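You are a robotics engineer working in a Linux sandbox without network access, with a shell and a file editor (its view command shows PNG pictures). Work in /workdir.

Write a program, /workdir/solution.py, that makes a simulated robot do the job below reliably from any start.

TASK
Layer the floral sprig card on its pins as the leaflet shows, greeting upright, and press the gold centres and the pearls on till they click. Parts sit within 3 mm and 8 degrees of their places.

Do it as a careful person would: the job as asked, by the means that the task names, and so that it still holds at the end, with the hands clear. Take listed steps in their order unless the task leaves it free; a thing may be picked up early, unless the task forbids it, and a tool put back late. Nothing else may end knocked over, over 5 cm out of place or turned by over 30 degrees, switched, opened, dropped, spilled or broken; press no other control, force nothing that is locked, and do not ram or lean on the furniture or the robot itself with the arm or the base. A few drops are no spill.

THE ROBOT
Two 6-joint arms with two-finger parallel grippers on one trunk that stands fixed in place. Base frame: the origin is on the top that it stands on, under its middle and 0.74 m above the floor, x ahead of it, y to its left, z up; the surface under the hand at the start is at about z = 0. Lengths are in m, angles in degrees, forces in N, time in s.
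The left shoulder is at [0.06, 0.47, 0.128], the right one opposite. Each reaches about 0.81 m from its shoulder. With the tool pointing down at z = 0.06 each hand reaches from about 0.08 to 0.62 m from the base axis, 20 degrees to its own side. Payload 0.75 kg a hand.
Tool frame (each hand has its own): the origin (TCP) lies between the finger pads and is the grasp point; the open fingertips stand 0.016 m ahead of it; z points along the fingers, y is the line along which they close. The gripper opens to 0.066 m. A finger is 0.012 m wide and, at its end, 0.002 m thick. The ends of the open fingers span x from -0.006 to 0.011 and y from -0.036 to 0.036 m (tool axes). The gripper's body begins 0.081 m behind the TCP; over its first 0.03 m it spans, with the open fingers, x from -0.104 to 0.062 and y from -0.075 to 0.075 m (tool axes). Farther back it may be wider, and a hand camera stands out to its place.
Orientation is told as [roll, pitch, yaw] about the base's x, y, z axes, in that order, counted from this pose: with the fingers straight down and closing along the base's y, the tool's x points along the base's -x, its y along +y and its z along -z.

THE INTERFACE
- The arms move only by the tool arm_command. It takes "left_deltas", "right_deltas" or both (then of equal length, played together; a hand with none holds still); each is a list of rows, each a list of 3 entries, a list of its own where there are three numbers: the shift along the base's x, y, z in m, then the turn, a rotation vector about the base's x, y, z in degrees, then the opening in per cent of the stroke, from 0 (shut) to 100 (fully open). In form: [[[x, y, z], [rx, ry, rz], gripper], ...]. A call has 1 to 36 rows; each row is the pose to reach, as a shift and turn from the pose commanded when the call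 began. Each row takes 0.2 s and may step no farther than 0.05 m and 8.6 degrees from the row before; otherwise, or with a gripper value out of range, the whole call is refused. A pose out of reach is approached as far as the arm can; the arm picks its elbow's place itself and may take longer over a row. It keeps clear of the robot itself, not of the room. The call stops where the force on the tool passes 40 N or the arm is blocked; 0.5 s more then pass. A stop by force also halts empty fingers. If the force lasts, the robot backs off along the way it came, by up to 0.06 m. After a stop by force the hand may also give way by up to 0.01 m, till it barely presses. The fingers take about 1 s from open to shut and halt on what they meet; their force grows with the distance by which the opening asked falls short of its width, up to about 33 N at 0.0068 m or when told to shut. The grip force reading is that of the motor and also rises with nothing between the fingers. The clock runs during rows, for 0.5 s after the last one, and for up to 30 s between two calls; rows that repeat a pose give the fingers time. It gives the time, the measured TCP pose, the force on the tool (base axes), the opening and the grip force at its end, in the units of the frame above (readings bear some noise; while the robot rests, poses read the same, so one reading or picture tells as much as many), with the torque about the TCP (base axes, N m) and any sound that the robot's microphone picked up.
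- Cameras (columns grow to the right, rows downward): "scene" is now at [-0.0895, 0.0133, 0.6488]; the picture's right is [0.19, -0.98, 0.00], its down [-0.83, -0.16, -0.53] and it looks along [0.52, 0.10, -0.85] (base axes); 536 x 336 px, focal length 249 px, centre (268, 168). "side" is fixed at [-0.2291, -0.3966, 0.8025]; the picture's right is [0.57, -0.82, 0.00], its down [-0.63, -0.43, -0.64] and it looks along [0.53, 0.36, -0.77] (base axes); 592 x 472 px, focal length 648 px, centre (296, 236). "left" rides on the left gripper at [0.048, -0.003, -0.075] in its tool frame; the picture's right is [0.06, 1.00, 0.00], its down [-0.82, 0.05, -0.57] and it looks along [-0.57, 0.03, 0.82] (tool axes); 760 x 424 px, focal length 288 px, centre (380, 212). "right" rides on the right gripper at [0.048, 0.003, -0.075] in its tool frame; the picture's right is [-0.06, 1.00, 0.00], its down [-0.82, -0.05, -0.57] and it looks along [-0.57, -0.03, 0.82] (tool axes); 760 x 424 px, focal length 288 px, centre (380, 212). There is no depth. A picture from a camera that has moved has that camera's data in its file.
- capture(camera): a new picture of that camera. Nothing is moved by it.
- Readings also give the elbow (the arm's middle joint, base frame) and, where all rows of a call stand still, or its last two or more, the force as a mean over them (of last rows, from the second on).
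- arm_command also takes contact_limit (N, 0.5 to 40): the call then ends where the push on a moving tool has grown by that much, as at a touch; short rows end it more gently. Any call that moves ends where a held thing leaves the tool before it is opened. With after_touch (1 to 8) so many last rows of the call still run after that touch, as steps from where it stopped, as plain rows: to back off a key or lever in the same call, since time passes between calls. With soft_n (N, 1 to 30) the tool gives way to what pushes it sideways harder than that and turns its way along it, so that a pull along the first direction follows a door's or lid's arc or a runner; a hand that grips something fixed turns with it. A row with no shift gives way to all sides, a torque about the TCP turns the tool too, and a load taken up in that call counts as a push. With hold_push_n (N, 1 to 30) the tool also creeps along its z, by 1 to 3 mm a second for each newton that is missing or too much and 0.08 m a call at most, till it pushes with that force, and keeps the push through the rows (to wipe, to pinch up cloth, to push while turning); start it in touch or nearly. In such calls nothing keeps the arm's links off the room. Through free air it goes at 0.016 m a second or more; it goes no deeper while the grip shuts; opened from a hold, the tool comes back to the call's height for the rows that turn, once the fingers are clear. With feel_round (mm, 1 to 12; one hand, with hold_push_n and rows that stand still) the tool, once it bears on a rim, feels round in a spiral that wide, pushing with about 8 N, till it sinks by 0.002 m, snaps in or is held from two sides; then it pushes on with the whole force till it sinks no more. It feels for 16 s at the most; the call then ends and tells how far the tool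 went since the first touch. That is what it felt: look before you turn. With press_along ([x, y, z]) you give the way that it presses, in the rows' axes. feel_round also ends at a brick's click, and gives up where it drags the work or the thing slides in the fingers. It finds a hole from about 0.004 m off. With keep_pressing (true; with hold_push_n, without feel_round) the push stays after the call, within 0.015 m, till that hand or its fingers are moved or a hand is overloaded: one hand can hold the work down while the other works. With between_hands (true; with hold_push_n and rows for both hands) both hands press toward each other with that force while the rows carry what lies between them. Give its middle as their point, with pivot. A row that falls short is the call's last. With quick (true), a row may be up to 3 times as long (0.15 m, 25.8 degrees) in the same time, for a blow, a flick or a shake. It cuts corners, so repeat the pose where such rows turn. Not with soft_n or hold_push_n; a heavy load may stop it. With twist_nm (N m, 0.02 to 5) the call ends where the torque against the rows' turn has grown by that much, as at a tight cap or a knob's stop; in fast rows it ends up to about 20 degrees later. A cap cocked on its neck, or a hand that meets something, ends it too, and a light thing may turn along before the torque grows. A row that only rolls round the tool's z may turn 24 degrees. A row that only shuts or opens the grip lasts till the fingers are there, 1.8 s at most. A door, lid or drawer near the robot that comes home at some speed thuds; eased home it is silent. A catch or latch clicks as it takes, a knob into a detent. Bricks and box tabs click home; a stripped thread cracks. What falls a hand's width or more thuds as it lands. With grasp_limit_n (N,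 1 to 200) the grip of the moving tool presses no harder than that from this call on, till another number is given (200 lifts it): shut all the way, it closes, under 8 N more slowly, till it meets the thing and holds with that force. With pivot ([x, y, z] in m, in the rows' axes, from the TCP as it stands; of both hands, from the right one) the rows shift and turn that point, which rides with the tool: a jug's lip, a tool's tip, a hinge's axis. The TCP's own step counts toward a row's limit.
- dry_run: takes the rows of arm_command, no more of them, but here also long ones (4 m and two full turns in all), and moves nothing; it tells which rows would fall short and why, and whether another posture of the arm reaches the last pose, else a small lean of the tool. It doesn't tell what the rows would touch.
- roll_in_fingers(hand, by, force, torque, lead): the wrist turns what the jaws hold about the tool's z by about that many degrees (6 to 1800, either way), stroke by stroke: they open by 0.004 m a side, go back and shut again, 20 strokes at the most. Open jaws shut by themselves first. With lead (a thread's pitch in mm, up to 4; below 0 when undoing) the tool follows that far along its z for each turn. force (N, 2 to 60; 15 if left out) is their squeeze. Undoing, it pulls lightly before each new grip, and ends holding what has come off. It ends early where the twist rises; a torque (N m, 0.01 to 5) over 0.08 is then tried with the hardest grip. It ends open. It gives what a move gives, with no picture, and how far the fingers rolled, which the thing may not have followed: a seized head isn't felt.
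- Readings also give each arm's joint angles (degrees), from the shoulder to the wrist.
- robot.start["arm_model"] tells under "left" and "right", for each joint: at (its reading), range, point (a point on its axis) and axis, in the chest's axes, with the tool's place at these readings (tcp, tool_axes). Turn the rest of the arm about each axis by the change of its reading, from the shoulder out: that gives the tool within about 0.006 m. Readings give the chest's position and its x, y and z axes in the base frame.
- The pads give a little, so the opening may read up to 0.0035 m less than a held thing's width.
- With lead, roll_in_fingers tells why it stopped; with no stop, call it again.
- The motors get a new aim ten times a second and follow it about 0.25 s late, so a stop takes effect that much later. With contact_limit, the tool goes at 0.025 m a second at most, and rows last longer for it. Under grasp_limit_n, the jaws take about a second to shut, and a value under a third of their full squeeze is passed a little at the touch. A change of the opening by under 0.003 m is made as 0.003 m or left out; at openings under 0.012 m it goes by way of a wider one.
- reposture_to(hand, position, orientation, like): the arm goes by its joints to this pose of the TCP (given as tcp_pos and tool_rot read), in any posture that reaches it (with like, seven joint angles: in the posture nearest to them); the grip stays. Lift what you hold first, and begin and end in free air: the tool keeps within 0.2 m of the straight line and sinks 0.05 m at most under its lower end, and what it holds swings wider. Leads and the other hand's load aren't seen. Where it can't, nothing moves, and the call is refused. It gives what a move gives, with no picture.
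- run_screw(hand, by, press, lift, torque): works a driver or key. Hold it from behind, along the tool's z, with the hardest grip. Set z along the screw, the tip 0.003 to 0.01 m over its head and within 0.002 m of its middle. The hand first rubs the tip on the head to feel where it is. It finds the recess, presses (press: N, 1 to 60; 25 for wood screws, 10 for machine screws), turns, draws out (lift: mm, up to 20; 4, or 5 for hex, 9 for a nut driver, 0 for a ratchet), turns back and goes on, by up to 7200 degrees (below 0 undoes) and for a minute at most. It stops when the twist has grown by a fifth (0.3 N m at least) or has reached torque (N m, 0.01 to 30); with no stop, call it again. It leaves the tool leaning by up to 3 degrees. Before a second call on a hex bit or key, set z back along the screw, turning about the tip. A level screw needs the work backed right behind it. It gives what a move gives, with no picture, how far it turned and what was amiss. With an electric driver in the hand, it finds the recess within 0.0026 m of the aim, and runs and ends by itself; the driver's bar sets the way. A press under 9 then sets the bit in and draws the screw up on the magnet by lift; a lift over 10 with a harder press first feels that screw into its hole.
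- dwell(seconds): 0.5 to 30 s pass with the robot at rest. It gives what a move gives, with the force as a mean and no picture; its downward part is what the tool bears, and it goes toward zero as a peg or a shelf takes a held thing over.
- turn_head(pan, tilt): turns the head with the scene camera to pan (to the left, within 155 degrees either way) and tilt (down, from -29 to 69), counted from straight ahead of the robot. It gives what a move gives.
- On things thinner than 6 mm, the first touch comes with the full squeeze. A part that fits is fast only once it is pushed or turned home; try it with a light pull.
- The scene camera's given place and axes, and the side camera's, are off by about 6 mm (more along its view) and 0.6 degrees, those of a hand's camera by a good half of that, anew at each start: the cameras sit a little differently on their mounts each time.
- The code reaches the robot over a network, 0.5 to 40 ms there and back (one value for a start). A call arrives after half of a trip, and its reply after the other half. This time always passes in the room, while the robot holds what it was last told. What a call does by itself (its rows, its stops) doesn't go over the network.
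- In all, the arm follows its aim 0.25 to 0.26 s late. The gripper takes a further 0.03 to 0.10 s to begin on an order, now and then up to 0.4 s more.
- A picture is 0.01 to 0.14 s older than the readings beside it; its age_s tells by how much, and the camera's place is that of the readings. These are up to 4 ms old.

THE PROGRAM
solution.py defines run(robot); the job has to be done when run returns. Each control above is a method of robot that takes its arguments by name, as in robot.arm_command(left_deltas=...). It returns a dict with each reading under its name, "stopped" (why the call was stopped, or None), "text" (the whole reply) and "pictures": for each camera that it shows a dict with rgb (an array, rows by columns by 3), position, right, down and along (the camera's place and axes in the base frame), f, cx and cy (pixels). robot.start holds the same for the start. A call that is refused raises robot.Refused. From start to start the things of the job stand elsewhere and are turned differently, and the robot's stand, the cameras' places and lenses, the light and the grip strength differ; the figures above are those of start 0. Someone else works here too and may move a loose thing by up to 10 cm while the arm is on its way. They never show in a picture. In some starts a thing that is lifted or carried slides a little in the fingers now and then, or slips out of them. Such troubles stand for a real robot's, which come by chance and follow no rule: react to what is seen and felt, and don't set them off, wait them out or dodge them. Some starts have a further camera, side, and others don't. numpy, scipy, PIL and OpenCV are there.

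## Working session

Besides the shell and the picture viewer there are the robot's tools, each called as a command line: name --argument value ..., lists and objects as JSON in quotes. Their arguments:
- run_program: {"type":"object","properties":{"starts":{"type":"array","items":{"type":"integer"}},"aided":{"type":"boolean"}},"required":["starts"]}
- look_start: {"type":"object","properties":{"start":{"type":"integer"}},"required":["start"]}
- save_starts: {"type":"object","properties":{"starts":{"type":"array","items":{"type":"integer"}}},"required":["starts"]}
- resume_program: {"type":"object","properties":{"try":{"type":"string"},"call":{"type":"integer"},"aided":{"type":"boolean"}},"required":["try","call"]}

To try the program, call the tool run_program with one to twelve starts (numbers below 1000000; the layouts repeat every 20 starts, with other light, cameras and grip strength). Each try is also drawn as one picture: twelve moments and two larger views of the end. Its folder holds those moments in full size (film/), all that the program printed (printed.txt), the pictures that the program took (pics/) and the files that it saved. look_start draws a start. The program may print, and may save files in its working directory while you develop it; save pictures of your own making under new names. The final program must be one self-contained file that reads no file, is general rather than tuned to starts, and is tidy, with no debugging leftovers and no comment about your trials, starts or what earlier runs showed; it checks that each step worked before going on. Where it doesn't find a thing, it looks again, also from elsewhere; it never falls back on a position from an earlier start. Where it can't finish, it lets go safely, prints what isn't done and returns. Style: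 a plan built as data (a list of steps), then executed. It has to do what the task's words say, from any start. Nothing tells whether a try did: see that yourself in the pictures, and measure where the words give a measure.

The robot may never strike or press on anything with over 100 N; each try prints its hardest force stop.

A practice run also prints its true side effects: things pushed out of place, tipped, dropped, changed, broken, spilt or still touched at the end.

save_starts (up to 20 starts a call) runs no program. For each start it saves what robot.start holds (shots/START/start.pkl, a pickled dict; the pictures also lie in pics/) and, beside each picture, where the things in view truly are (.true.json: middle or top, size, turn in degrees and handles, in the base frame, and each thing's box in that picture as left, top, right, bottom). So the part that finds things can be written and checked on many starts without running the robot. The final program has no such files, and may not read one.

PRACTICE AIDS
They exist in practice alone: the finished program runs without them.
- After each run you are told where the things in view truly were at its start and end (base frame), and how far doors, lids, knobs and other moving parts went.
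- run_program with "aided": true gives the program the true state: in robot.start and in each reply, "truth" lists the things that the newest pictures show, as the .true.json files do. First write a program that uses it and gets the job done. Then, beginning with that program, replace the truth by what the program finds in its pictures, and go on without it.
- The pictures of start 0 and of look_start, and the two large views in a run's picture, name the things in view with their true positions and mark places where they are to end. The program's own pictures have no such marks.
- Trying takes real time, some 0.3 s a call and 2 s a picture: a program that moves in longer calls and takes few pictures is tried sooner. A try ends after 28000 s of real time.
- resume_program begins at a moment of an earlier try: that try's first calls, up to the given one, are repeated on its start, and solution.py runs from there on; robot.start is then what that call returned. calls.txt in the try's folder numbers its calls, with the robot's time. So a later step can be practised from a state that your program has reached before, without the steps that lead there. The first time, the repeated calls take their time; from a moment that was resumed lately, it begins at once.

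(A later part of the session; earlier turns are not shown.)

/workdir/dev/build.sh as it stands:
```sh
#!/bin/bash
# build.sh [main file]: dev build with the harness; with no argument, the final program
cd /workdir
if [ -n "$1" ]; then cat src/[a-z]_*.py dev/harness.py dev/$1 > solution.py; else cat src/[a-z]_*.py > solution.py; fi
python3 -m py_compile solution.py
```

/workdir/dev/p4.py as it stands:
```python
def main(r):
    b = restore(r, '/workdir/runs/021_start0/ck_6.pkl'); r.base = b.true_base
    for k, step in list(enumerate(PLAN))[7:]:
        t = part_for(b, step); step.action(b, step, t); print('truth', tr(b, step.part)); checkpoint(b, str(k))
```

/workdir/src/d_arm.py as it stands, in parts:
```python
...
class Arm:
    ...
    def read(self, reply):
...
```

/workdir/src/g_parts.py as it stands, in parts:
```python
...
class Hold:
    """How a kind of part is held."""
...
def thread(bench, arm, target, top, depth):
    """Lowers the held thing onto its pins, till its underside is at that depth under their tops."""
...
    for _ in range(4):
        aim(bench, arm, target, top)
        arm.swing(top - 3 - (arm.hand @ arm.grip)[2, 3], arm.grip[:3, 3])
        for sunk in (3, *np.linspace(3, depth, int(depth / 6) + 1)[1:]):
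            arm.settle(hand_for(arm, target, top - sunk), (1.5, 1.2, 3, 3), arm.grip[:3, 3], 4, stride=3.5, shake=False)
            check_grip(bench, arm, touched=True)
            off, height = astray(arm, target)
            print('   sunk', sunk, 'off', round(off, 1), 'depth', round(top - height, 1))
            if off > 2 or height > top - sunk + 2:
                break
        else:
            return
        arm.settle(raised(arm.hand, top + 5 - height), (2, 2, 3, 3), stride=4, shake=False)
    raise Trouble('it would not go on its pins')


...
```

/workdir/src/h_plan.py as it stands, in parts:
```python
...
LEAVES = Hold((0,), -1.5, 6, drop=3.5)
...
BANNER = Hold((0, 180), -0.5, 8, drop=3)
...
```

resume_program --try "021_start0" --call 298 --aided true

```text
start 0: the program ran to its end; ended at 457 s after 78 calls; force stops 0; side effects: none; picture: runs/022_start0/film.png
truly, at the start (base frame, m): inked panel middle [0.198, 0.22, 0.024], turned -90.0 degrees; sprig stem middle [0.325, 0.223, 0.023], turned -90.0 degrees; leaf pair middle [0.343, -0.305, 0.022], turned -90.0 degrees; large pink blossom middle [0.255, -0.227, 0.026], turned -90.0 degrees; small pink blossom middle [0.167, -0.156, 0.025], turned -90.0 degrees; leaf pair middle [0.255, -0.305, 0.022], turned -90.0 degrees; large orange blossom middle [0.167, -0.227, 0.026], turned -90.0 degrees; small orange blossom middle [0.343, -0.156, 0.025], turned -90.0 degrees; leaf pair middle [0.167, -0.305, 0.022], turned -90.0 degrees; large yellow blossom middle [0.343, -0.227, 0.026], turned -90.0 degrees; small yellow blossom middle [0.255, -0.156, 0.025], turned -90.0 degrees; greeting banner middle [0.366, -0.01, 0.025], turned -90.0 degrees; gold flower centre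 middle [0.355, -0.097, 0.016], turned 70.0 degrees; gold flower centre middle [0.387, -0.114, 0.016], turned -179.0 degrees; gold flower centre middle [0.31, -0.01, 0.016], turned -90.0 degrees; white pearl middle [0.38, 0.124, 0.015], turned 123.0 degrees
truly, at the end (base frame, m): inked panel middle [0.207, -0.009, 0.015], turned -90.0 degrees; sprig stem middle [0.208, -0.009, 0.018], turned -90.0 degrees; leaf pair middle [0.213, 0.033, 0.02], turned -162.0 degrees; large pink blossom middle [0.212, 0.032, 0.026], turned -89.0 degrees; small pink blossom middle [0.213, 0.032, 0.029], turned -55.0 degrees; leaf pair middle [0.228, -0.012, 0.02], turned 173.0 degrees; large orange blossom middle [0.228, -0.013, 0.026], turned -72.0 degrees; small orange blossom middle [0.229, -0.012, 0.029], turned -35.0 degrees; leaf pair middle [0.216, -0.056, 0.02], turned -26.0 degrees; large yellow blossom middle [0.216, -0.056, 0.026], turned -59.0 degrees; small yellow blossom middle [0.218, -0.085, 0.022], turned -82.0 degrees; greeting banner middle [0.366, -0.01, 0.025], turned -90.0 degrees; gold flower centre middle [0.355, -0.097, 0.016], turned 70.0 degrees; gold flower centre middle [0.31, -0.01, 0.016], turned -90.0 degrees; white pearl middle [0.38, 0.124, 0.015], turned 123.0 degrees; white pearl middle [0.31, -0.105, 0.015], turned -90.0 degrees
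.   3.2 -0.1] rot [-0.2 -0.3 -0.1] F [-10.   4.  -4.]
  look 14 call 64 r at [-0. 26. 69.] innov [0.12 0.21 0.13] hits 802 / 956
placed [-0.19 -0.26 -0.12 -0.29  0.75  1.36] Match(shown=65, hits=54)
truth [(array([ 2., 21., 29.]), 55.0, 0, [0.025, 0.034])]
CHECKPOINT 8 call 64
small yellow right pick yaw -53.93356882131923 place yaw -54.00000000000002 lean 0.0
  look 15 call 66 r at [144.  49.  61.] innov [-0.26  0.06 -0.19] hits 580 / 680
  look 16 call 68 r at [145.  49.  31.] innov [0.13 0.22 0.07] hits 413 / 487
  settle True xy [1.9 3.1 0.9 0.4] z [-6.2 -0.9 -0.4 -0.5] rot [-0.3  0.2 -0.1] F [ 0. -2. -0.]
   width 23.9 opening 23.1 pinch 2.1
  settle True xy [0.  1.  0.7] z [8.  4.8 1.7] rot [-0.3 -0.5 -0. ] F [-5.  4. -5.]
  look 17 call 77 r at [147.  45.  52.] innov [0.21 0.02 0.18] hits 385 / 452 grip [-0.87 -0.67  4.65] is [146.61  45.77  47.49] [ 0.2  0.5 -0.5] 66 69
   call 78 ['stopped in row 8 (right hand): the held thing left the tool; the commanded pose is now the measured one']
Traceback (most recent call last):
  File "solution.py", line 1395, in run
    try: main(r)
         ~~~~^^^
  File "solution.py", line 1409, in main
    t = part_for(b, step); step.action(b, step, t); print('truth', tr(b, step.part)); checkpoint(b, str(k))
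                           ~~~~~~~~~~~^^^^^^^^^^^^
  File "solution.py", line 1249, in lay
    thread(bench, arm, target, step.top, step.top - step.seat - step.hold.drop)
    ~~~~~~^^^^^^^^^^^^^^^^^^^^^^^^^^^^^^^^^^^^^^^^^^^^^^^^^^^^^^^^^^^^^^^^^^^^^
  File "solution.py", line 1219, in thread
    arm.carry(hand_for(arm, target, top + 8))
    ~~~~~~~~~^^^^^^^^^^^^^^^^^^^^^^^^^^^^^^^^
  File "solution.py", line 773, in carry
    self.travel(*ways, goal, opening=opening)
    ~~~~~~~~~~~^^^^^^^^^^^^^^^^^^^^^^^^^^^^^^
  File "solution.py", line 768, in travel
    self.follow(poses[1:], opening)
    ~~~~~~~~~~~^^^^^^^^^^^^^^^^^^^^
  File "solution.py", line 747, in follow
    self.send(orders[k:k + 36], openings[k:k + 36])
    ~~~~~~~~~^^^^^^^^^^^^^^^^^^^^^^^^^^^^^^^^^^^^^^
  File "solution.py", line 1365, in send
    q0 = a.q; o0 = a.order; out = _send(a, orders, *x, **k)
                                  ~~~~~^^^^^^^^^^^^^^^^^^^^
  File "solution.py", line 731, in send
    raise Trouble(f"the {self.side} arm was stopped: {reply['stopped']}")
<run_path>.Trouble: the right arm was stopped: stopped in row 8 (right hand): the held thing left the tool; the commanded pose is now the measured one

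calls 78 pics 18 real 117
```

```bash
cd /workdir; cut -c1-200 runs/022_start0/printed.txt | head -48 | grep -v "^  settle True xy \[0\.  "; ls runs/022_start0/film; tail -4 runs/022_start0/calls.txt
```

```text
small pink right pick yaw -18.095405076814778 place yaw 17.999999999999996 lean 0.0
  look 0 call 2 r at [143. -40.  63.] innov [-0.29  0.34 -0.03] hits 920 / 1234
  look 1 call 4 r at [145. -39.  32.] innov [-0.22 -0.29  0.7 ] hits 711 / 940
  settle True xy [1.2 1.  0.1] z [-6.7 -0.9 -0.7] rot [0.3 0.3 0.1] F [-1.  0. -0.]
   width 31.4 opening 29.4 pinch 3.4
  look 2 call 13 r at [147. -40.  52.] innov [ 0.23 -0.02 -0.1 ] hits 604 / 825 grip [-1.3   0.99  5.  ] is [145.7  -41.02  47.06] [0.4 3.1 1. ] 66 73
  look 3 call 15 r at [-43.   6.  46.] innov [-0.24  0.15  0.03] hits 347 / 423 grip [-1.33  0.99  5.14] is [-44.02   4.98  40.42] [ 0.   0.2 35.9] 47 74
  settle False xy [0.6 1.  0.8 0.5 0.5 0.4 0.5] z [-2.4  3.2  0.1 -1.7  2.7  2.5  1.4] rot [ 0.4  1.3 -0.6] F [-4.  1. -6.]
  look 4 call 22 r at [-42.   7.  42.] innov [ 0.18  0.12 -0.08] hits 372 / 427 grip [-1.42  1.    5.27] is [-43.02   5.56  36.39] [-0.7 -0.2 36.9] 59 75
  settle True xy [0.6 0.1] z [ 1.6 -0.6] rot [0.6 0.7 0.1] F [-2.  1. -5.]
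  look 5 call 24 r at [-43.   7.  44.] innov [ 0.01  0.15 -0.1 ] hits 365 / 427 grip [-1.49  1.    5.36] is [-43.67   5.27  38.45] [-0.9  0.1 35.8] 53 75
  settle True xy [0.2] z [-0.5] rot [0.8 0.8 0.2] F [-2.  1. -5.]
  settle True xy [0.1] z [-0.8] rot [0.9 0.9 0.1] F [10. -3.  1.]
  look 6 call 26 r at [-43.   6.  40.] innov [-0.34  0.12  1.55] hits 369 / 428 grip [-1.86  1.    5.91] is [-43.61   4.9   34.28] [-0.3  1.  35.9] 58 76
   sunk 3 off 0.6 depth 1.2
  look 7 call 31 r at [-43.   6.  69.] innov [ 0.09 -0.18 -1.29] hits 542 / 637
placed [ 0.14  0.04 -0.88  0.03  0.21 -0.81] Match(shown=65, hits=57)
truth [(array([-42.,   5.,  29.]), 35.0, 0, [0.025, 0.034])]
CHECKPOINT 7 call 31
small orange right pick yaw -18.072955275646823 place yaw 35.99999999999999 lean 0.0
  look 8 call 33 r at [146. 137.  61.] innov [0.08 0.05 0.12] hits 594 / 711
  look 9 call 35 r at [146. 135.  31.] innov [ 0.2  -0.19 -0.08] hits 394 / 471
  settle False xy [0.8 0.5 0.4 1.1 1.2] z [-6.  -1.6 -1.4  0.3  1.3] rot [-0.2  0.2  0. ] F [ 1. -1. -1.]
   width 27.2 opening 25.5 pinch 5.2
  look 10 call 46 r at [145. 135.  49.] innov [-0.18  0.14 -0.1 ] hits 444 / 527 grip [-0.86  0.83  3.  ] is [143.81 134.85  46.19] [ 0.2 -0.2 -0.2] 62 69
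  look 11 call 48 r at [ 0. 23. 47.] innov [-0.07  0.18  0.3 ] hits 536 / 672 grip [-0.83  0.78  2.98] is [ 0.21 22.   43.98] [ 0.   0.6 54.1] 50 69
  settle False xy [1.5 1.7 0.6 0.4 1.3 2.1 0.6] z [-6.   1.2 -0.6 -2.3  1.9 -1.   0.4] rot [ 1.6 -0.1 -0.9] F [ 1. -1.  2.]
  look 12 call 55 r at [ 2. 23. 40.] innov [ 0.07 -0.14 -0.44] hits 543 / 671 grip [-0.87  0.75  3.04] is [ 1.85 21.59 37.13] [-0.4  1.7 54.9] 51 69
  settle True xy [0.5] z [0.9] rot [ 1.7 -0.3 -0.9] F [ 1. -1.  2.]
  settle True xy [0.8 1.3] z [-1.5 -0. ] rot [ 1.9 -0.6 -1. ] F [ 4. -1.  4.]
  look 13 call 58 r at [ 1. 23. 36.] innov [ 0.37 -0.02  0.05] hits 539 / 658 grip [-1.05  0.85  2.95] is [ 1.05 21.24 32.68] [ 0.2  4.1 54.6] 49 69
   sunk 3 off 1.0 depth 2.8
  look 14 call 64 r at [-0. 26. 69.] innov [0.12 0.21 0.13] hits 802 / 956
placed [-0.19 -0.26 -0.12 -0.29  0.75  1.36] Match(shown=65, hits=54)
truth [(array([ 2., 21., 29.]), 55.0, 0, [0.025, 0.034])]
CHECKPOINT 8 call 64
small yellow right pick yaw -53.93356882131923 place yaw -54.00000000000002 lean 0.0
  look 15 call 66 r at [144.  49.  61.] innov [-0.26  0.06 -0.19] hits 580 / 680
  look 16 call 68 r at [145.  49.  31.] innov [0.13 0.22 0.07] hits 413 / 487
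  settle True xy [1.9 3.1 0.9 0.4] z [-6.2 -0.9 -0.4 -0.5] rot [-0.3  0.2 -0.1] F [ 0. -2. -0.]
   width 23.9 opening 23.1 pinch 2.1
  look 17 call 77 r at [147.  45.  52.] innov [0.21 0.02 0.18] hits 385 / 452 grip [-0.87 -0.67  4.65] is [146.61  45.77  47.49] [ 0.2  0.5 -0.5] 66 69
   call 78 ['stopped in row 8 (right hand): the held thing left the tool; the commanded pose is now the measured one']
00_252s.png
01_266s.png
02_281s.png
03_296s.png
04_312s.png
05_332s.png
06_369s.png
07_390s.png
08_411s.png
09_433s.png
10_457s.png
11_457s.png
373 453.0 s arm_command
374 454.1 s arm_command
375 454.1 s capture
376 456.7 s arm_command
```

View /workdir/runs/022_start0/film.png

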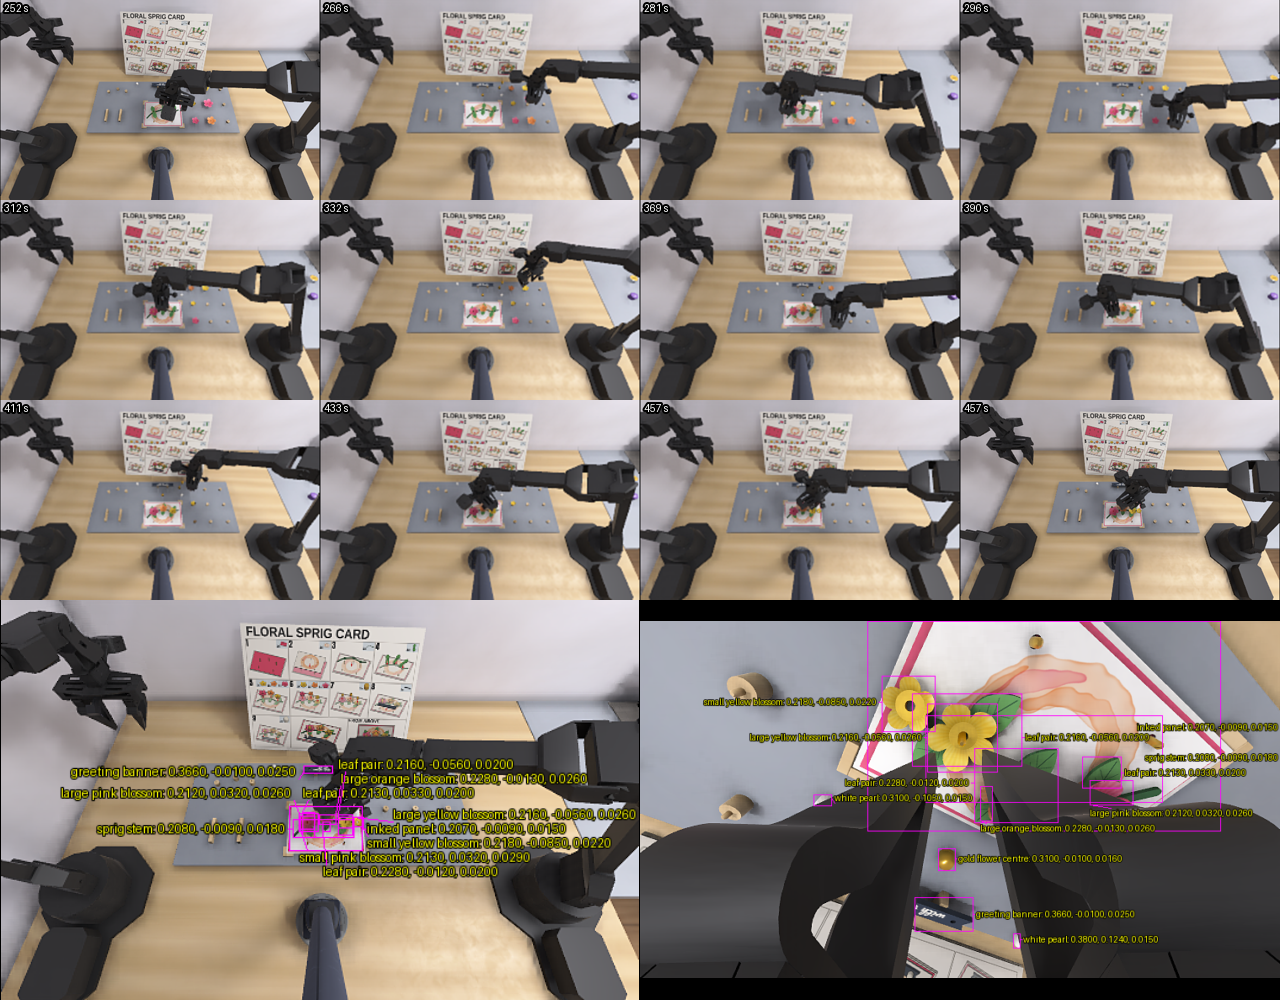

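```bash
cd /workdir; python3 - <<'E'
p='src/h_plan.py'; s=open(p).read()
s=s.replace("LARGE = Hold((-18, 18), 3.5, 4, drop=2.8, give=5)","LARGE = Hold((-18, 18), 3.5, 12, drop=2.8, give=5)")
s=s.replace("SMALL = Hold((-18, 18), 4, 4, drop=4, give=5)","SMALL = Hold((-18, 18), 4, 12, drop=4, give=3.5)")
open(p,'w').write(s)
p='src/g_parts.py'; s=open(p).read()
s=s.replace("for sunk in (3, *np.linspace(3, depth, int(depth / 6) + 1)[1:]):","for sunk in np.linspace(3, depth, 2 + int(depth / 10)):")
open(p,'w').write(s)
E
sed -i 's/021_start0\/ck_6/022_start0\/ck_8/; s/\[7:\]/[9:]/' dev/p4.py; dev/build.sh p4.py
```

```text
(no output)
```

resume_program --try "022_start0" --call 362 --aided true

```text
start 0: the program ran to its end; ended at 600 s after 127 calls; force stops 1, the hardest at 40 N; side effects: sprig board is still touched; picture: runs/023_start0/film.png
truly, at the start (base frame, m): inked panel middle [0.198, 0.22, 0.024], turned -90.0 degrees; sprig stem middle [0.325, 0.223, 0.023], turned -90.0 degrees; leaf pair middle [0.343, -0.305, 0.022], turned -90.0 degrees; large pink blossom middle [0.255, -0.227, 0.026], turned -90.0 degrees; small pink blossom middle [0.167, -0.156, 0.025], turned -90.0 degrees; leaf pair middle [0.255, -0.305, 0.022], turned -90.0 degrees; large orange blossom middle [0.167, -0.227, 0.026], turned -90.0 degrees; small orange blossom middle [0.343, -0.156, 0.025], turned -90.0 degrees; leaf pair middle [0.167, -0.305, 0.022], turned -90.0 degrees; large yellow blossom middle [0.343, -0.227, 0.026], turned -90.0 degrees; small yellow blossom middle [0.255, -0.156, 0.025], turned -90.0 degrees; greeting banner middle [0.366, -0.01, 0.025], turned -90.0 degrees; gold flower centre middle [0.355, -0.097, 0.016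], turned 70.0 degrees; gold flower centre middle [0.387, -0.114, 0.016], turned -179.0 degrees; gold flower centre middle [0.31, -0.01, 0.016], turned -90.0 degrees; white pearl middle [0.38, 0.124, 0.015], turned 123.0 degrees
truly, at the end (base frame, m): inked panel middle [0.208, -0.038, 0.031], turned -92.0 degrees; sprig stem middle [0.209, -0.039, 0.033], turned -92.0 degrees; leaf pair middle [0.215, 0.003, 0.038], turned -164.0 degrees; large pink blossom middle [0.214, 0.002, 0.044], turned -90.0 degrees; small pink blossom middle [0.215, 0.002, 0.047], turned -53.0 degrees; leaf pair middle [0.229, -0.042, 0.036], turned 172.0 degrees; large orange blossom middle [0.229, -0.043, 0.042], turned -72.0 degrees; small orange blossom middle [0.23, -0.043, 0.045], turned -35.0 degrees; leaf pair middle [0.215, -0.086, 0.034], turned -27.0 degrees; large yellow blossom middle [0.215, -0.086, 0.04], turned -54.0 degrees; small yellow blossom middle [0.215, -0.086, 0.043], turned -90.0 degrees; greeting banner middle [0.366, -0.044, 0.041], turned -92.0 degrees; gold flower centre middle [0.353, -0.13, 0.028], turned 69.0 degrees; gold flower centre middle [0.215, 0.003, 0.054], turned 127.0 degrees; gold flower centre middle [0.23, -0.042, 0.052], turned -91.0 degrees; white pearl middle [0.384, 0.09, 0.037], turned 122.0 degrees
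atch(shown=74, hits=71)
truth [(array([ 87., 147.,  16.]), 160.0, 0, [0.009, 0.023]), (array([-43.,   4.,  36.]), 218.0, 0, [0.029, 0.043]), (array([ 2., 20., 36.]), 0.0, 0, [0.029, 0.043])]
CHECKPOINT 11 call 110
  look 24 call 114 l at [-154.  136.  125.] innov [-2.94  0.7   0.19] hits 286 / 330
centre 3 left pick yaw -145.7295779512799 place yaw 180.0 lean 12.000000000000028
  look 25 call 116 l at [-232.  140.   52.] innov [-1.49  1.48  0.96] hits 199 / 261
  look 26 call 118 l at [-230.  140.   18.] innov [-0.52  1.01  0.2 ] hits 163 / 233
  settle True xy [1.2 0.3] z [-3.8  0.1] rot [ 0.4  0.2 -0.1] F [-2. -4.  1.]
   width 13.0 opening 12.6 pinch 33.0
  settle False xy [0.  0.1 0.5 0.8 1.1] z [8.  7.9 7.9 7.8 7.8] rot [ 0.1 -0.1 -0. ] F [  9.  10. -11.]
  look 27 call 126 l at [-232.  132.   29.] innov [0. 0. 0.] hits 22 / 126 grip [ 0.65 -0.22  5.12] is [-232.01  132.12   23.45] [ -1.2   1.7 -11.7] 21 44
   call 127 ['stops so far: 1, the hardest at 40 N', 'stopped in row 9 (left hand): the force on the tool passed its limit at 40 N (the readings are from after the stop); the commanded pose is now the measured one']
Traceback (most recent call last):
  File "solution.py", line 1395, in run
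    try: main(r)
         ~~~~^^^
  File "solution.py", line 1409, in main
    t = part_for(b, step); step.action(b, step, t); print('truth', tr(b, step.part)); checkpoint(b, str(k))
                           ~~~~~~~~~~~^^^^^^^^^^^^
  File "solution.py", line 1261, in press_on
    arm.carry(hand_for(arm, target, step.top + 8))
    ~~~~~~~~~^^^^^^^^^^^^^^^^^^^^^^^^^^^^^^^^^^^^^
  File "solution.py", line 773, in carry
    self.travel(*ways, goal, opening=opening)
    ~~~~~~~~~~~^^^^^^^^^^^^^^^^^^^^^^^^^^^^^^
  File "solution.py", line 768, in travel
    self.follow(poses[1:], opening)
    ~~~~~~~~~~~^^^^^^^^^^^^^^^^^^^^
  File "solution.py", line 747, in follow
    self.send(orders[k:k + 36], openings[k:k + 36])
    ~~~~~~~~~^^^^^^^^^^^^^^^^^^^^^^^^^^^^^^^^^^^^^^
  File "solution.py", line 1365, in send
    q0 = a.q; o0 = a.order; out = _send(a, orders, *x, **k)
                                  ~~~~~^^^^^^^^^^^^^^^^^^^^
  File "solution.py", line 731, in send
    raise Trouble(f"the {self.side} arm was stopped: {reply['stopped']}")
<run_path>.Trouble: the left arm was stopped: stopped in row 9 (left hand): the force on the tool passed its limit at 40 N (the readings are from after the stop); the commanded pose is now the measured one

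calls 127 pics 28 real 299
```

```bash
cd /workdir; ls; ls src dev runs; wc -l src/*; cat runs/023_start0/printed.txt | head -300
```

```text
__pycache__
dev
mont.py
pics
runs
shots
solution.py
src
start0
v
dev:
an1.py
an2.py
an3.py
an4.py
an5.py
an6.py
ba.pkl
ba.py
ba2.pkl
ba2.py
base0.py
build.sh
col.py
fake.py
fing.py
harness.py
id1.py
id2.py
idle.py
kin.py
ld.py
lf.py
lib.py
m1.py
m2.py
m3.py
m4.py
mv.py
p1.py
p2.py
p3.py
p4.py
p5.py
pins.py
rect.py
rl.py
show.py
sq.py
t2.py
t3.py
t4.py
t5.py
t6.py
t_mask.py
t_off.py
t_pan.py
t_scene.py
vis0.py

runs:
002_start7
003_start0
004_start0
005_start0
006_start0
007_start0
008_start0
009_start0
010_start0
011_start0
012_start0
013_start0
014_start0
015_start0
016_start0
017_start0
018_start0
019_start0
020_start0
021_start0
022_start0
023_start0

src:
a_head.py
b_shapes.py
c_vision.py
d_arm.py
e_bench.py
f_panel.py
g_parts.py
h_plan.py
  100 src/a_head.py
  168 src/b_shapes.py
  246 src/c_vision.py
  327 src/d_arm.py
  178 src/e_bench.py
   89 src/f_panel.py
  168 src/g_parts.py
   55 src/h_plan.py
 1331 total
small yellow right pick yaw -53.93356882131923 place yaw -54.00000000000002 lean 0.0
  look 0 call 2 r at [144.  49.  61.] innov [-0.28  0.01 -0.05] hits 554 / 661
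  look 1 call 4 r at [144.  49.  31.] innov [ 0.11 -0.09 -0.29] hits 410 / 486
  settle False xy [2.6 2.5 1.5 1.6 1. ] z [-6.3 -0.7 -0.6 -0.5 -0.6] rot [-0.5 -0.1  0.6] F [-5.  3.  1.]
   width 23.9 opening 22.0 pinch 7.6
  settle True xy [0.  1.  1.1] z [ 8.   2.8 -0.4] rot [-0.3 -0.6  0.6] F [-7.  4. -4.]
  look 2 call 15 r at [144.  44.  52.] innov [ 0.11 -0.1   0.02] hits 363 / 441 grip [ 0.58 -0.59  4.8 ] is [145.17  44.    47.6 ] [ 0.9  1.1 -2. ] 63 69
  look 3 call 17 r at [45.  7. 49.] innov [-0.07  0.12 -0.05] hits 604 / 682 grip [ 0.53 -0.63  4.84] is [46.23  7.01 43.82] [-0.4 -0.4 -0.2] 54 69
  settle True xy [1.4 2.1 2.  1.1 0.9 0.2] z [-5.8  2.  -1.6  1.4  0.2  0.1] rot [-0.9  1.3  0.2] F [ 4. -1. -4.]
  look 4 call 23 r at [44.  9. 43.] innov [-0.02  0.23 -0.02] hits 583 / 668 grip [ 0.55 -0.59  4.84] is [45.3   8.59 37.88] [ 0.6 -1.3 -0.4] 54 69
  settle True xy [0.4] z [0.1] rot [-0.5  1.6  0.4] F [ 4. -1. -4.]
  settle True xy [0.4] z [-0.6] rot [-0.3  1.9  0.6] F [ 5. -2.  2.]
  look 5 call 25 r at [45.  8. 38.] innov [-0.06 -0.16 -0.04] hits 563 / 652 grip [ 0.56 -0.67  4.86] is [46.36  8.11 33.1 ] [ 1.1 -3.6 -1.4] 45 69
   sunk 3.0 off 0.4 depth 2.4
  settle True xy [0.4 0.9] z [-3.5 -0.9] rot [-1.7  1.7  1.6] F [-13.   5.  -2.]
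  look 6 call 27 r at [44.  8. 36.] innov [ 0.09 -0.31  0.28] hits 563 / 656 grip [ 0.27 -0.63  5.28] is [45.08  8.35 30.32] [ 2.2 -0.3 -1.5] 54 70
   sunk 5.899999999999999 off 1.0 depth 5.2
  settle True xy [0.  0.7] z [6.  1.4] rot [-0.1 -0.4  0.2] F [-7.  3. -5.]
  look 7 call 32 r at [43.  5. 65.] innov [ 0.07  0.08 -0.02] hits 861 / 1018
placed [-0.38 -0.1  -0.24  1.3   0.75 -0.26] Match(shown=65, hits=56)
truth [(array([46.,  7., 29.]), 0.0, 1, [0.025, 0.034])]
CHECKPOINT 9 call 32
centre 1 right pick yaw 54.252874694985856 place yaw 0.0 lean 0.0
  look 8 call 34 r at [103. 179.  50.] innov [0.22 0.73 1.22] hits 751 / 1255
  look 9 call 36 r at [103. 178.  19.] innov [0.5  0.59 0.31] hits 465 / 767
  settle True xy [2.2 4.9 3.4 1.5 0.6] z [-4.1  1.6  0.2  0.  -0.2] rot [ 0.9 -0.1 -0.2] F [-4.  3. -2.]
   width 13.0 opening 11.9 pinch 32.6
  settle True xy [0.  0.5 1.4 2.2 0.5] z [ 8.   5.3  3.7  2.7 -0. ] rot [-0.1 -0.3 -0.2] F [-6.  5. -4.]
  look 10 call 47 r at [106. 179.  45.] innov [ 0.07 -0.34 -0.13] hits 327 / 595 grip [ 0.3  -0.12  5.86] is [105.56 179.64  38.7 ] [-0.2  0.2 -8.4] 34 36
  look 11 call 49 r at [-44.   8.  48.] innov [-0.01  0.15  0.25] hits 488 / 553 grip [ 0.31 -0.07  5.87] is [-43.44   8.01  41.86] [  0.1   0.9 -60.3] 35 36
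  settle True xy [2.9 3.1 2.8 1.7 1.4 0.7 0.6] z [-3.9 -1.6  2.  -1.2 -0.7  0.1  0.2] rot [-0.2  0.1  0.4] F [-11.   4.   1.]
  look 12 call 56 r at [-43.   6.  43.] innov [ 0.14  0.01 -0.44] hits 477 / 542 grip [ 0.27 -0.07  5.89] is [-42.97   5.57  37.35] [ -0.4  -0.1 -60.3] 35 36
  settle True xy [0.7 0.9 0.7 0.4] z [ 0.7  1.7 -0.7 -1. ] rot [ 0.6 -0.3  0.4] F [-10.   1.  -1.]
  look 13 call 61 r at [-43.   5.  40.] innov [-0.41 -0.07  0.39] hits 472 / 531 grip [ 0.23 -0.04  5.92] is [-42.84   4.65  33.59] [ -0.7  -0.2 -60.4] 31 36
   push 3 [-0.86 -0.19  2.6 ] [ 0.   0.3 -0. ] [-3.95  2.09  5.  ] {}
   push 6 [-0.34 -0.08 -0.15] [-0.2  0.1 -0.1] [-7.74  2.67  5.3 ] {}
   push 10 [-0.37 -0.08 -0.74] [-0.7  0.2 -0.3] [-7.72  3.67 10.5 ] {}
   call 65 ['heard: snap']
   push 15 [-0.55  0.14 -1.7 ] [-0.9  0.3 -0.6] [-14.57   5.93  16.  ] {'heard': 'snap'}
   push 20 [-0.41  0.1  -1.72] [-1.3  0.5 -0.7] [-0.67  1.42 16.  ] {}
   push 25 [-0.2  -0.14 -2.41] [-1.8  0.5 -1.2] [-0.03  3.   21.9 ] {}
   push 30 [ 0.84 -0.21 -5.02] [-2.2  0.4 -1.4] [-5.19  4.92 26.5 ] {}
  look 14 call 70 r at [-43.   5.  30.] innov [-0.48 -0.03  0.09] hits 396 / 467 grip [-6.4  -0.07  5.4 ] is [-49.46   4.98  25.13] [-18.1  11.6 -56.9] 43 46
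  settle True xy [0.  1.1] z [ 6. -0.] rot [-0.2 -0.8  0. ] F [-10.   3.  -4.]
  look 15 call 75 r at [-42.   5.  61.] innov [-0.15  0.13 -0.1 ] hits 664 / 784
placed [-0.44  0.08 -1.45  0.45  0.39  0.  ] Match(shown=74, hits=53)
truth [(array([ 87., 147.,  16.]), 160.0, 0, [0.009, 0.023]), (array([-42.,   4.,  36.]), 218.0, 0, [0.029, 0.043]), (array([  0., 102.,  16.]), 0.0, 0, [0.009, 0.023])]
CHECKPOINT 10 call 75
centre 2 right pick yaw -25.51137379824969 place yaw -20.00000000000004 lean 6.000000000000085
  look 16 call 77 r at [  1. 104.  49.] innov [-0.01  0.35 -0.24] hits 667 / 827
  look 17 call 79 r at [ -1. 101.  18.] innov [ 0.02 -0.08  0.14] hits 357 / 501
  settle True xy [1.3 1.1 0.2] z [-3.3  2.5 -0.9] rot [-0.3  0.  -0.1] F [-6.  3. -5.]
   width 13.0 opening 11.5 pinch 32.8
  settle True xy [0.  0.7 0.5 0.5] z [8.  6.  3.7 0.3] rot [-0.2 -0.4 -0. ] F [-17.   9.  -2.]
  look 18 call 87 r at [  1. 102.  42.] innov [ 0.28 -0.12 -0.  ] hits 579 / 695 grip [-1.69  0.03  6.84] is [  0.24 102.11  35.4 ] [ 1.4  2.9 -8.3] 32 32
  look 19 call 89 r at [ 1. 20. 52.] innov [-0.44  0.2   0.08] hits 495 / 558 grip [-1.68 -0.08  6.87] is [ 0.24 20.2  45.08] [0.1 1.1 0.1] 21 32
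  settle True xy [1.6 2.1 0.3 0.7 0.1] z [-7.1  0.9 -1.2  0.1 -0.6] rot [-0.3  0.  -0.2] F [-0. -1.  1.]
  look 20 call 94 r at [ 2. 21. 46.] innov [-0.06 -0.04 -0.13] hits 472 / 534 grip [-1.81 -0.06  6.84] is [ 1.38 21.19 38.51] [0.6 0.2 0.2] 28 32
  settle True xy [0.1] z [-0.5] rot [-0.5  0.1 -0.2] F [-0. -1.  1.]
  look 21 call 96 r at [ 2. 21. 42.] innov [-0.45  0.2   1.34] hits 459 / 522 grip [-1.78 -0.03  6.83] is [ 1.67 21.08 35.13] [ 0.  -0.5  0.2] 26 32
   push 3 [-0.39  0.26  2.1 ] [-0.   0.1 -0.2] [ 6.76 -1.95  1.3 ] {}
   push 6 [-0.29  0.26  1.79] [-0.   0.1 -0.2] [-3.55  2.38  8.  ] {}
   push 10 [-0.31  0.03  1.22] [-0.6  0.1 -0.4] [ 2.49 -0.26 11.5 ] {}
   call 100 ['heard: snap']
   push 15 [-0.31  0.25  0.58] [-1.   0.4 -0.7] [ 4.11  0.31 16.5 ] {'heard': 'snap'}
   push 20 [-0.61 -0.21 -0.55] [-1.4  0.6 -0.7] [ 0.94  1.88 22.1 ] {}
   push 25 [-0.9  -0.05 -2.37] [-1.8  0.9 -1.2] [-0.82  3.62 26.1 ] {}
   push 30 [-0.67 -0.2  -4.65] [-1.8  0.9 -1.5] [ 0.28  3.79 29.4 ] {}
  look 22 call 105 r at [ 2. 21. 31.] innov [ 0.45  0.08 -1.11] hits 353 / 461 grip [-1.93 -0.25  5.44] is [ 1.3  21.21 25.1 ] [-4.8 -6.8 -1. ] 28 34
  settle True xy [0.  0.4] z [6.  2.9] rot [-0.1 -0.4  0. ] F [-10.   3.  -4.]
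  look 23 call 110 r at [ 2. 21. 61.] innov [0.06 0.13 0.02] hits 880 / 1043
placed [-0.03 -0.09  0.02  0.46  1.29  0.  ] Match(shown=74, hits=71)
truth [(array([ 87., 147.,  16.]), 160.0, 0, [0.009, 0.023]), (array([-43.,   4.,  36.]), 218.0, 0, [0.029, 0.043]), (array([ 2., 20., 36.]), 0.0, 0, [0.029, 0.043])]
CHECKPOINT 11 call 110
  look 24 call 114 l at [-154.  136.  125.] innov [-2.94  0.7   0.19] hits 286 / 330
centre 3 left pick yaw -145.7295779512799 place yaw 180.0 lean 12.000000000000028
  look 25 call 116 l at [-232.  140.   52.] innov [-1.49  1.48  0.96] hits 199 / 261
  look 26 call 118 l at [-230.  140.   18.] innov [-0.52  1.01  0.2 ] hits 163 / 233
  settle True xy [1.2 0.3] z [-3.8  0.1] rot [ 0.4  0.2 -0.1] F [-2. -4.  1.]
   width 13.0 opening 12.6 pinch 33.0
  settle False xy [0.  0.1 0.5 0.8 1.1] z [8.  7.9 7.9 7.8 7.8] rot [ 0.1 -0.1 -0. ] F [  9.  10. -11.]
  look 27 call 126 l at [-232.  132.   29.] innov [0. 0. 0.] hits 22 / 126 grip [ 0.65 -0.22  5.12] is [-232.01  132.12   23.45] [ -1.2   1.7 -11.7] 21 44
   call 127 ['stops so far: 1, the hardest at 40 N', 'stopped in row 9 (left hand): the force on the tool passed its limit at 40 N (the readings are from after the stop); the commanded pose is now the measured one']
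Traceback (most recent call last):
  File "solution.py", line 1395, in run
    try: main(r)
         ~~~~^^^
  File "solution.py", line 1409, in main
    t = part_for(b, step); step.action(b, step, t); print('truth', tr(b, step.part)); checkpoint(b, str(k))
                           ~~~~~~~~~~~^^^^^^^^^^^^
  File "solution.py", line 1261, in press_on
    arm.carry(hand_for(arm, target, step.top + 8))
    ~~~~~~~~~^^^^^^^^^^^^^^^^^^^^^^^^^^^^^^^^^^^^^
  File "solution.py", line 773, in carry
    self.travel(*ways, goal, opening=opening)
    ~~~~~~~~~~~^^^^^^^^^^^^^^^^^^^^^^^^^^^^^^
  File "solution.py", line 768, in travel
    self.follow(poses[1:], opening)
    ~~~~~~~~~~~^^^^^^^^^^^^^^^^^^^^
  File "solution.py", line 747, in follow
    self.send(orders[k:k + 36], openings[k:k + 36])
    ~~~~~~~~~^^^^^^^^^^^^^^^^^^^^^^^^^^^^^^^^^^^^^^
  File "solution.py", line 1365, in send
    q0 = a.q; o0 = a.order; out = _send(a, orders, *x, **k)
                                  ~~~~~^^^^^^^^^^^^^^^^^^^^
  File "solution.py", line 731, in send
    raise Trouble(f"the {self.side} arm was stopped: {reply['stopped']}")
<run_path>.Trouble: the left arm was stopped: stopped in row 9 (left hand): the force on the tool passed its limit at 40 N (the readings are from after the stop); the commanded pose is now the measured one

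calls 127 pics 28 real 299
```

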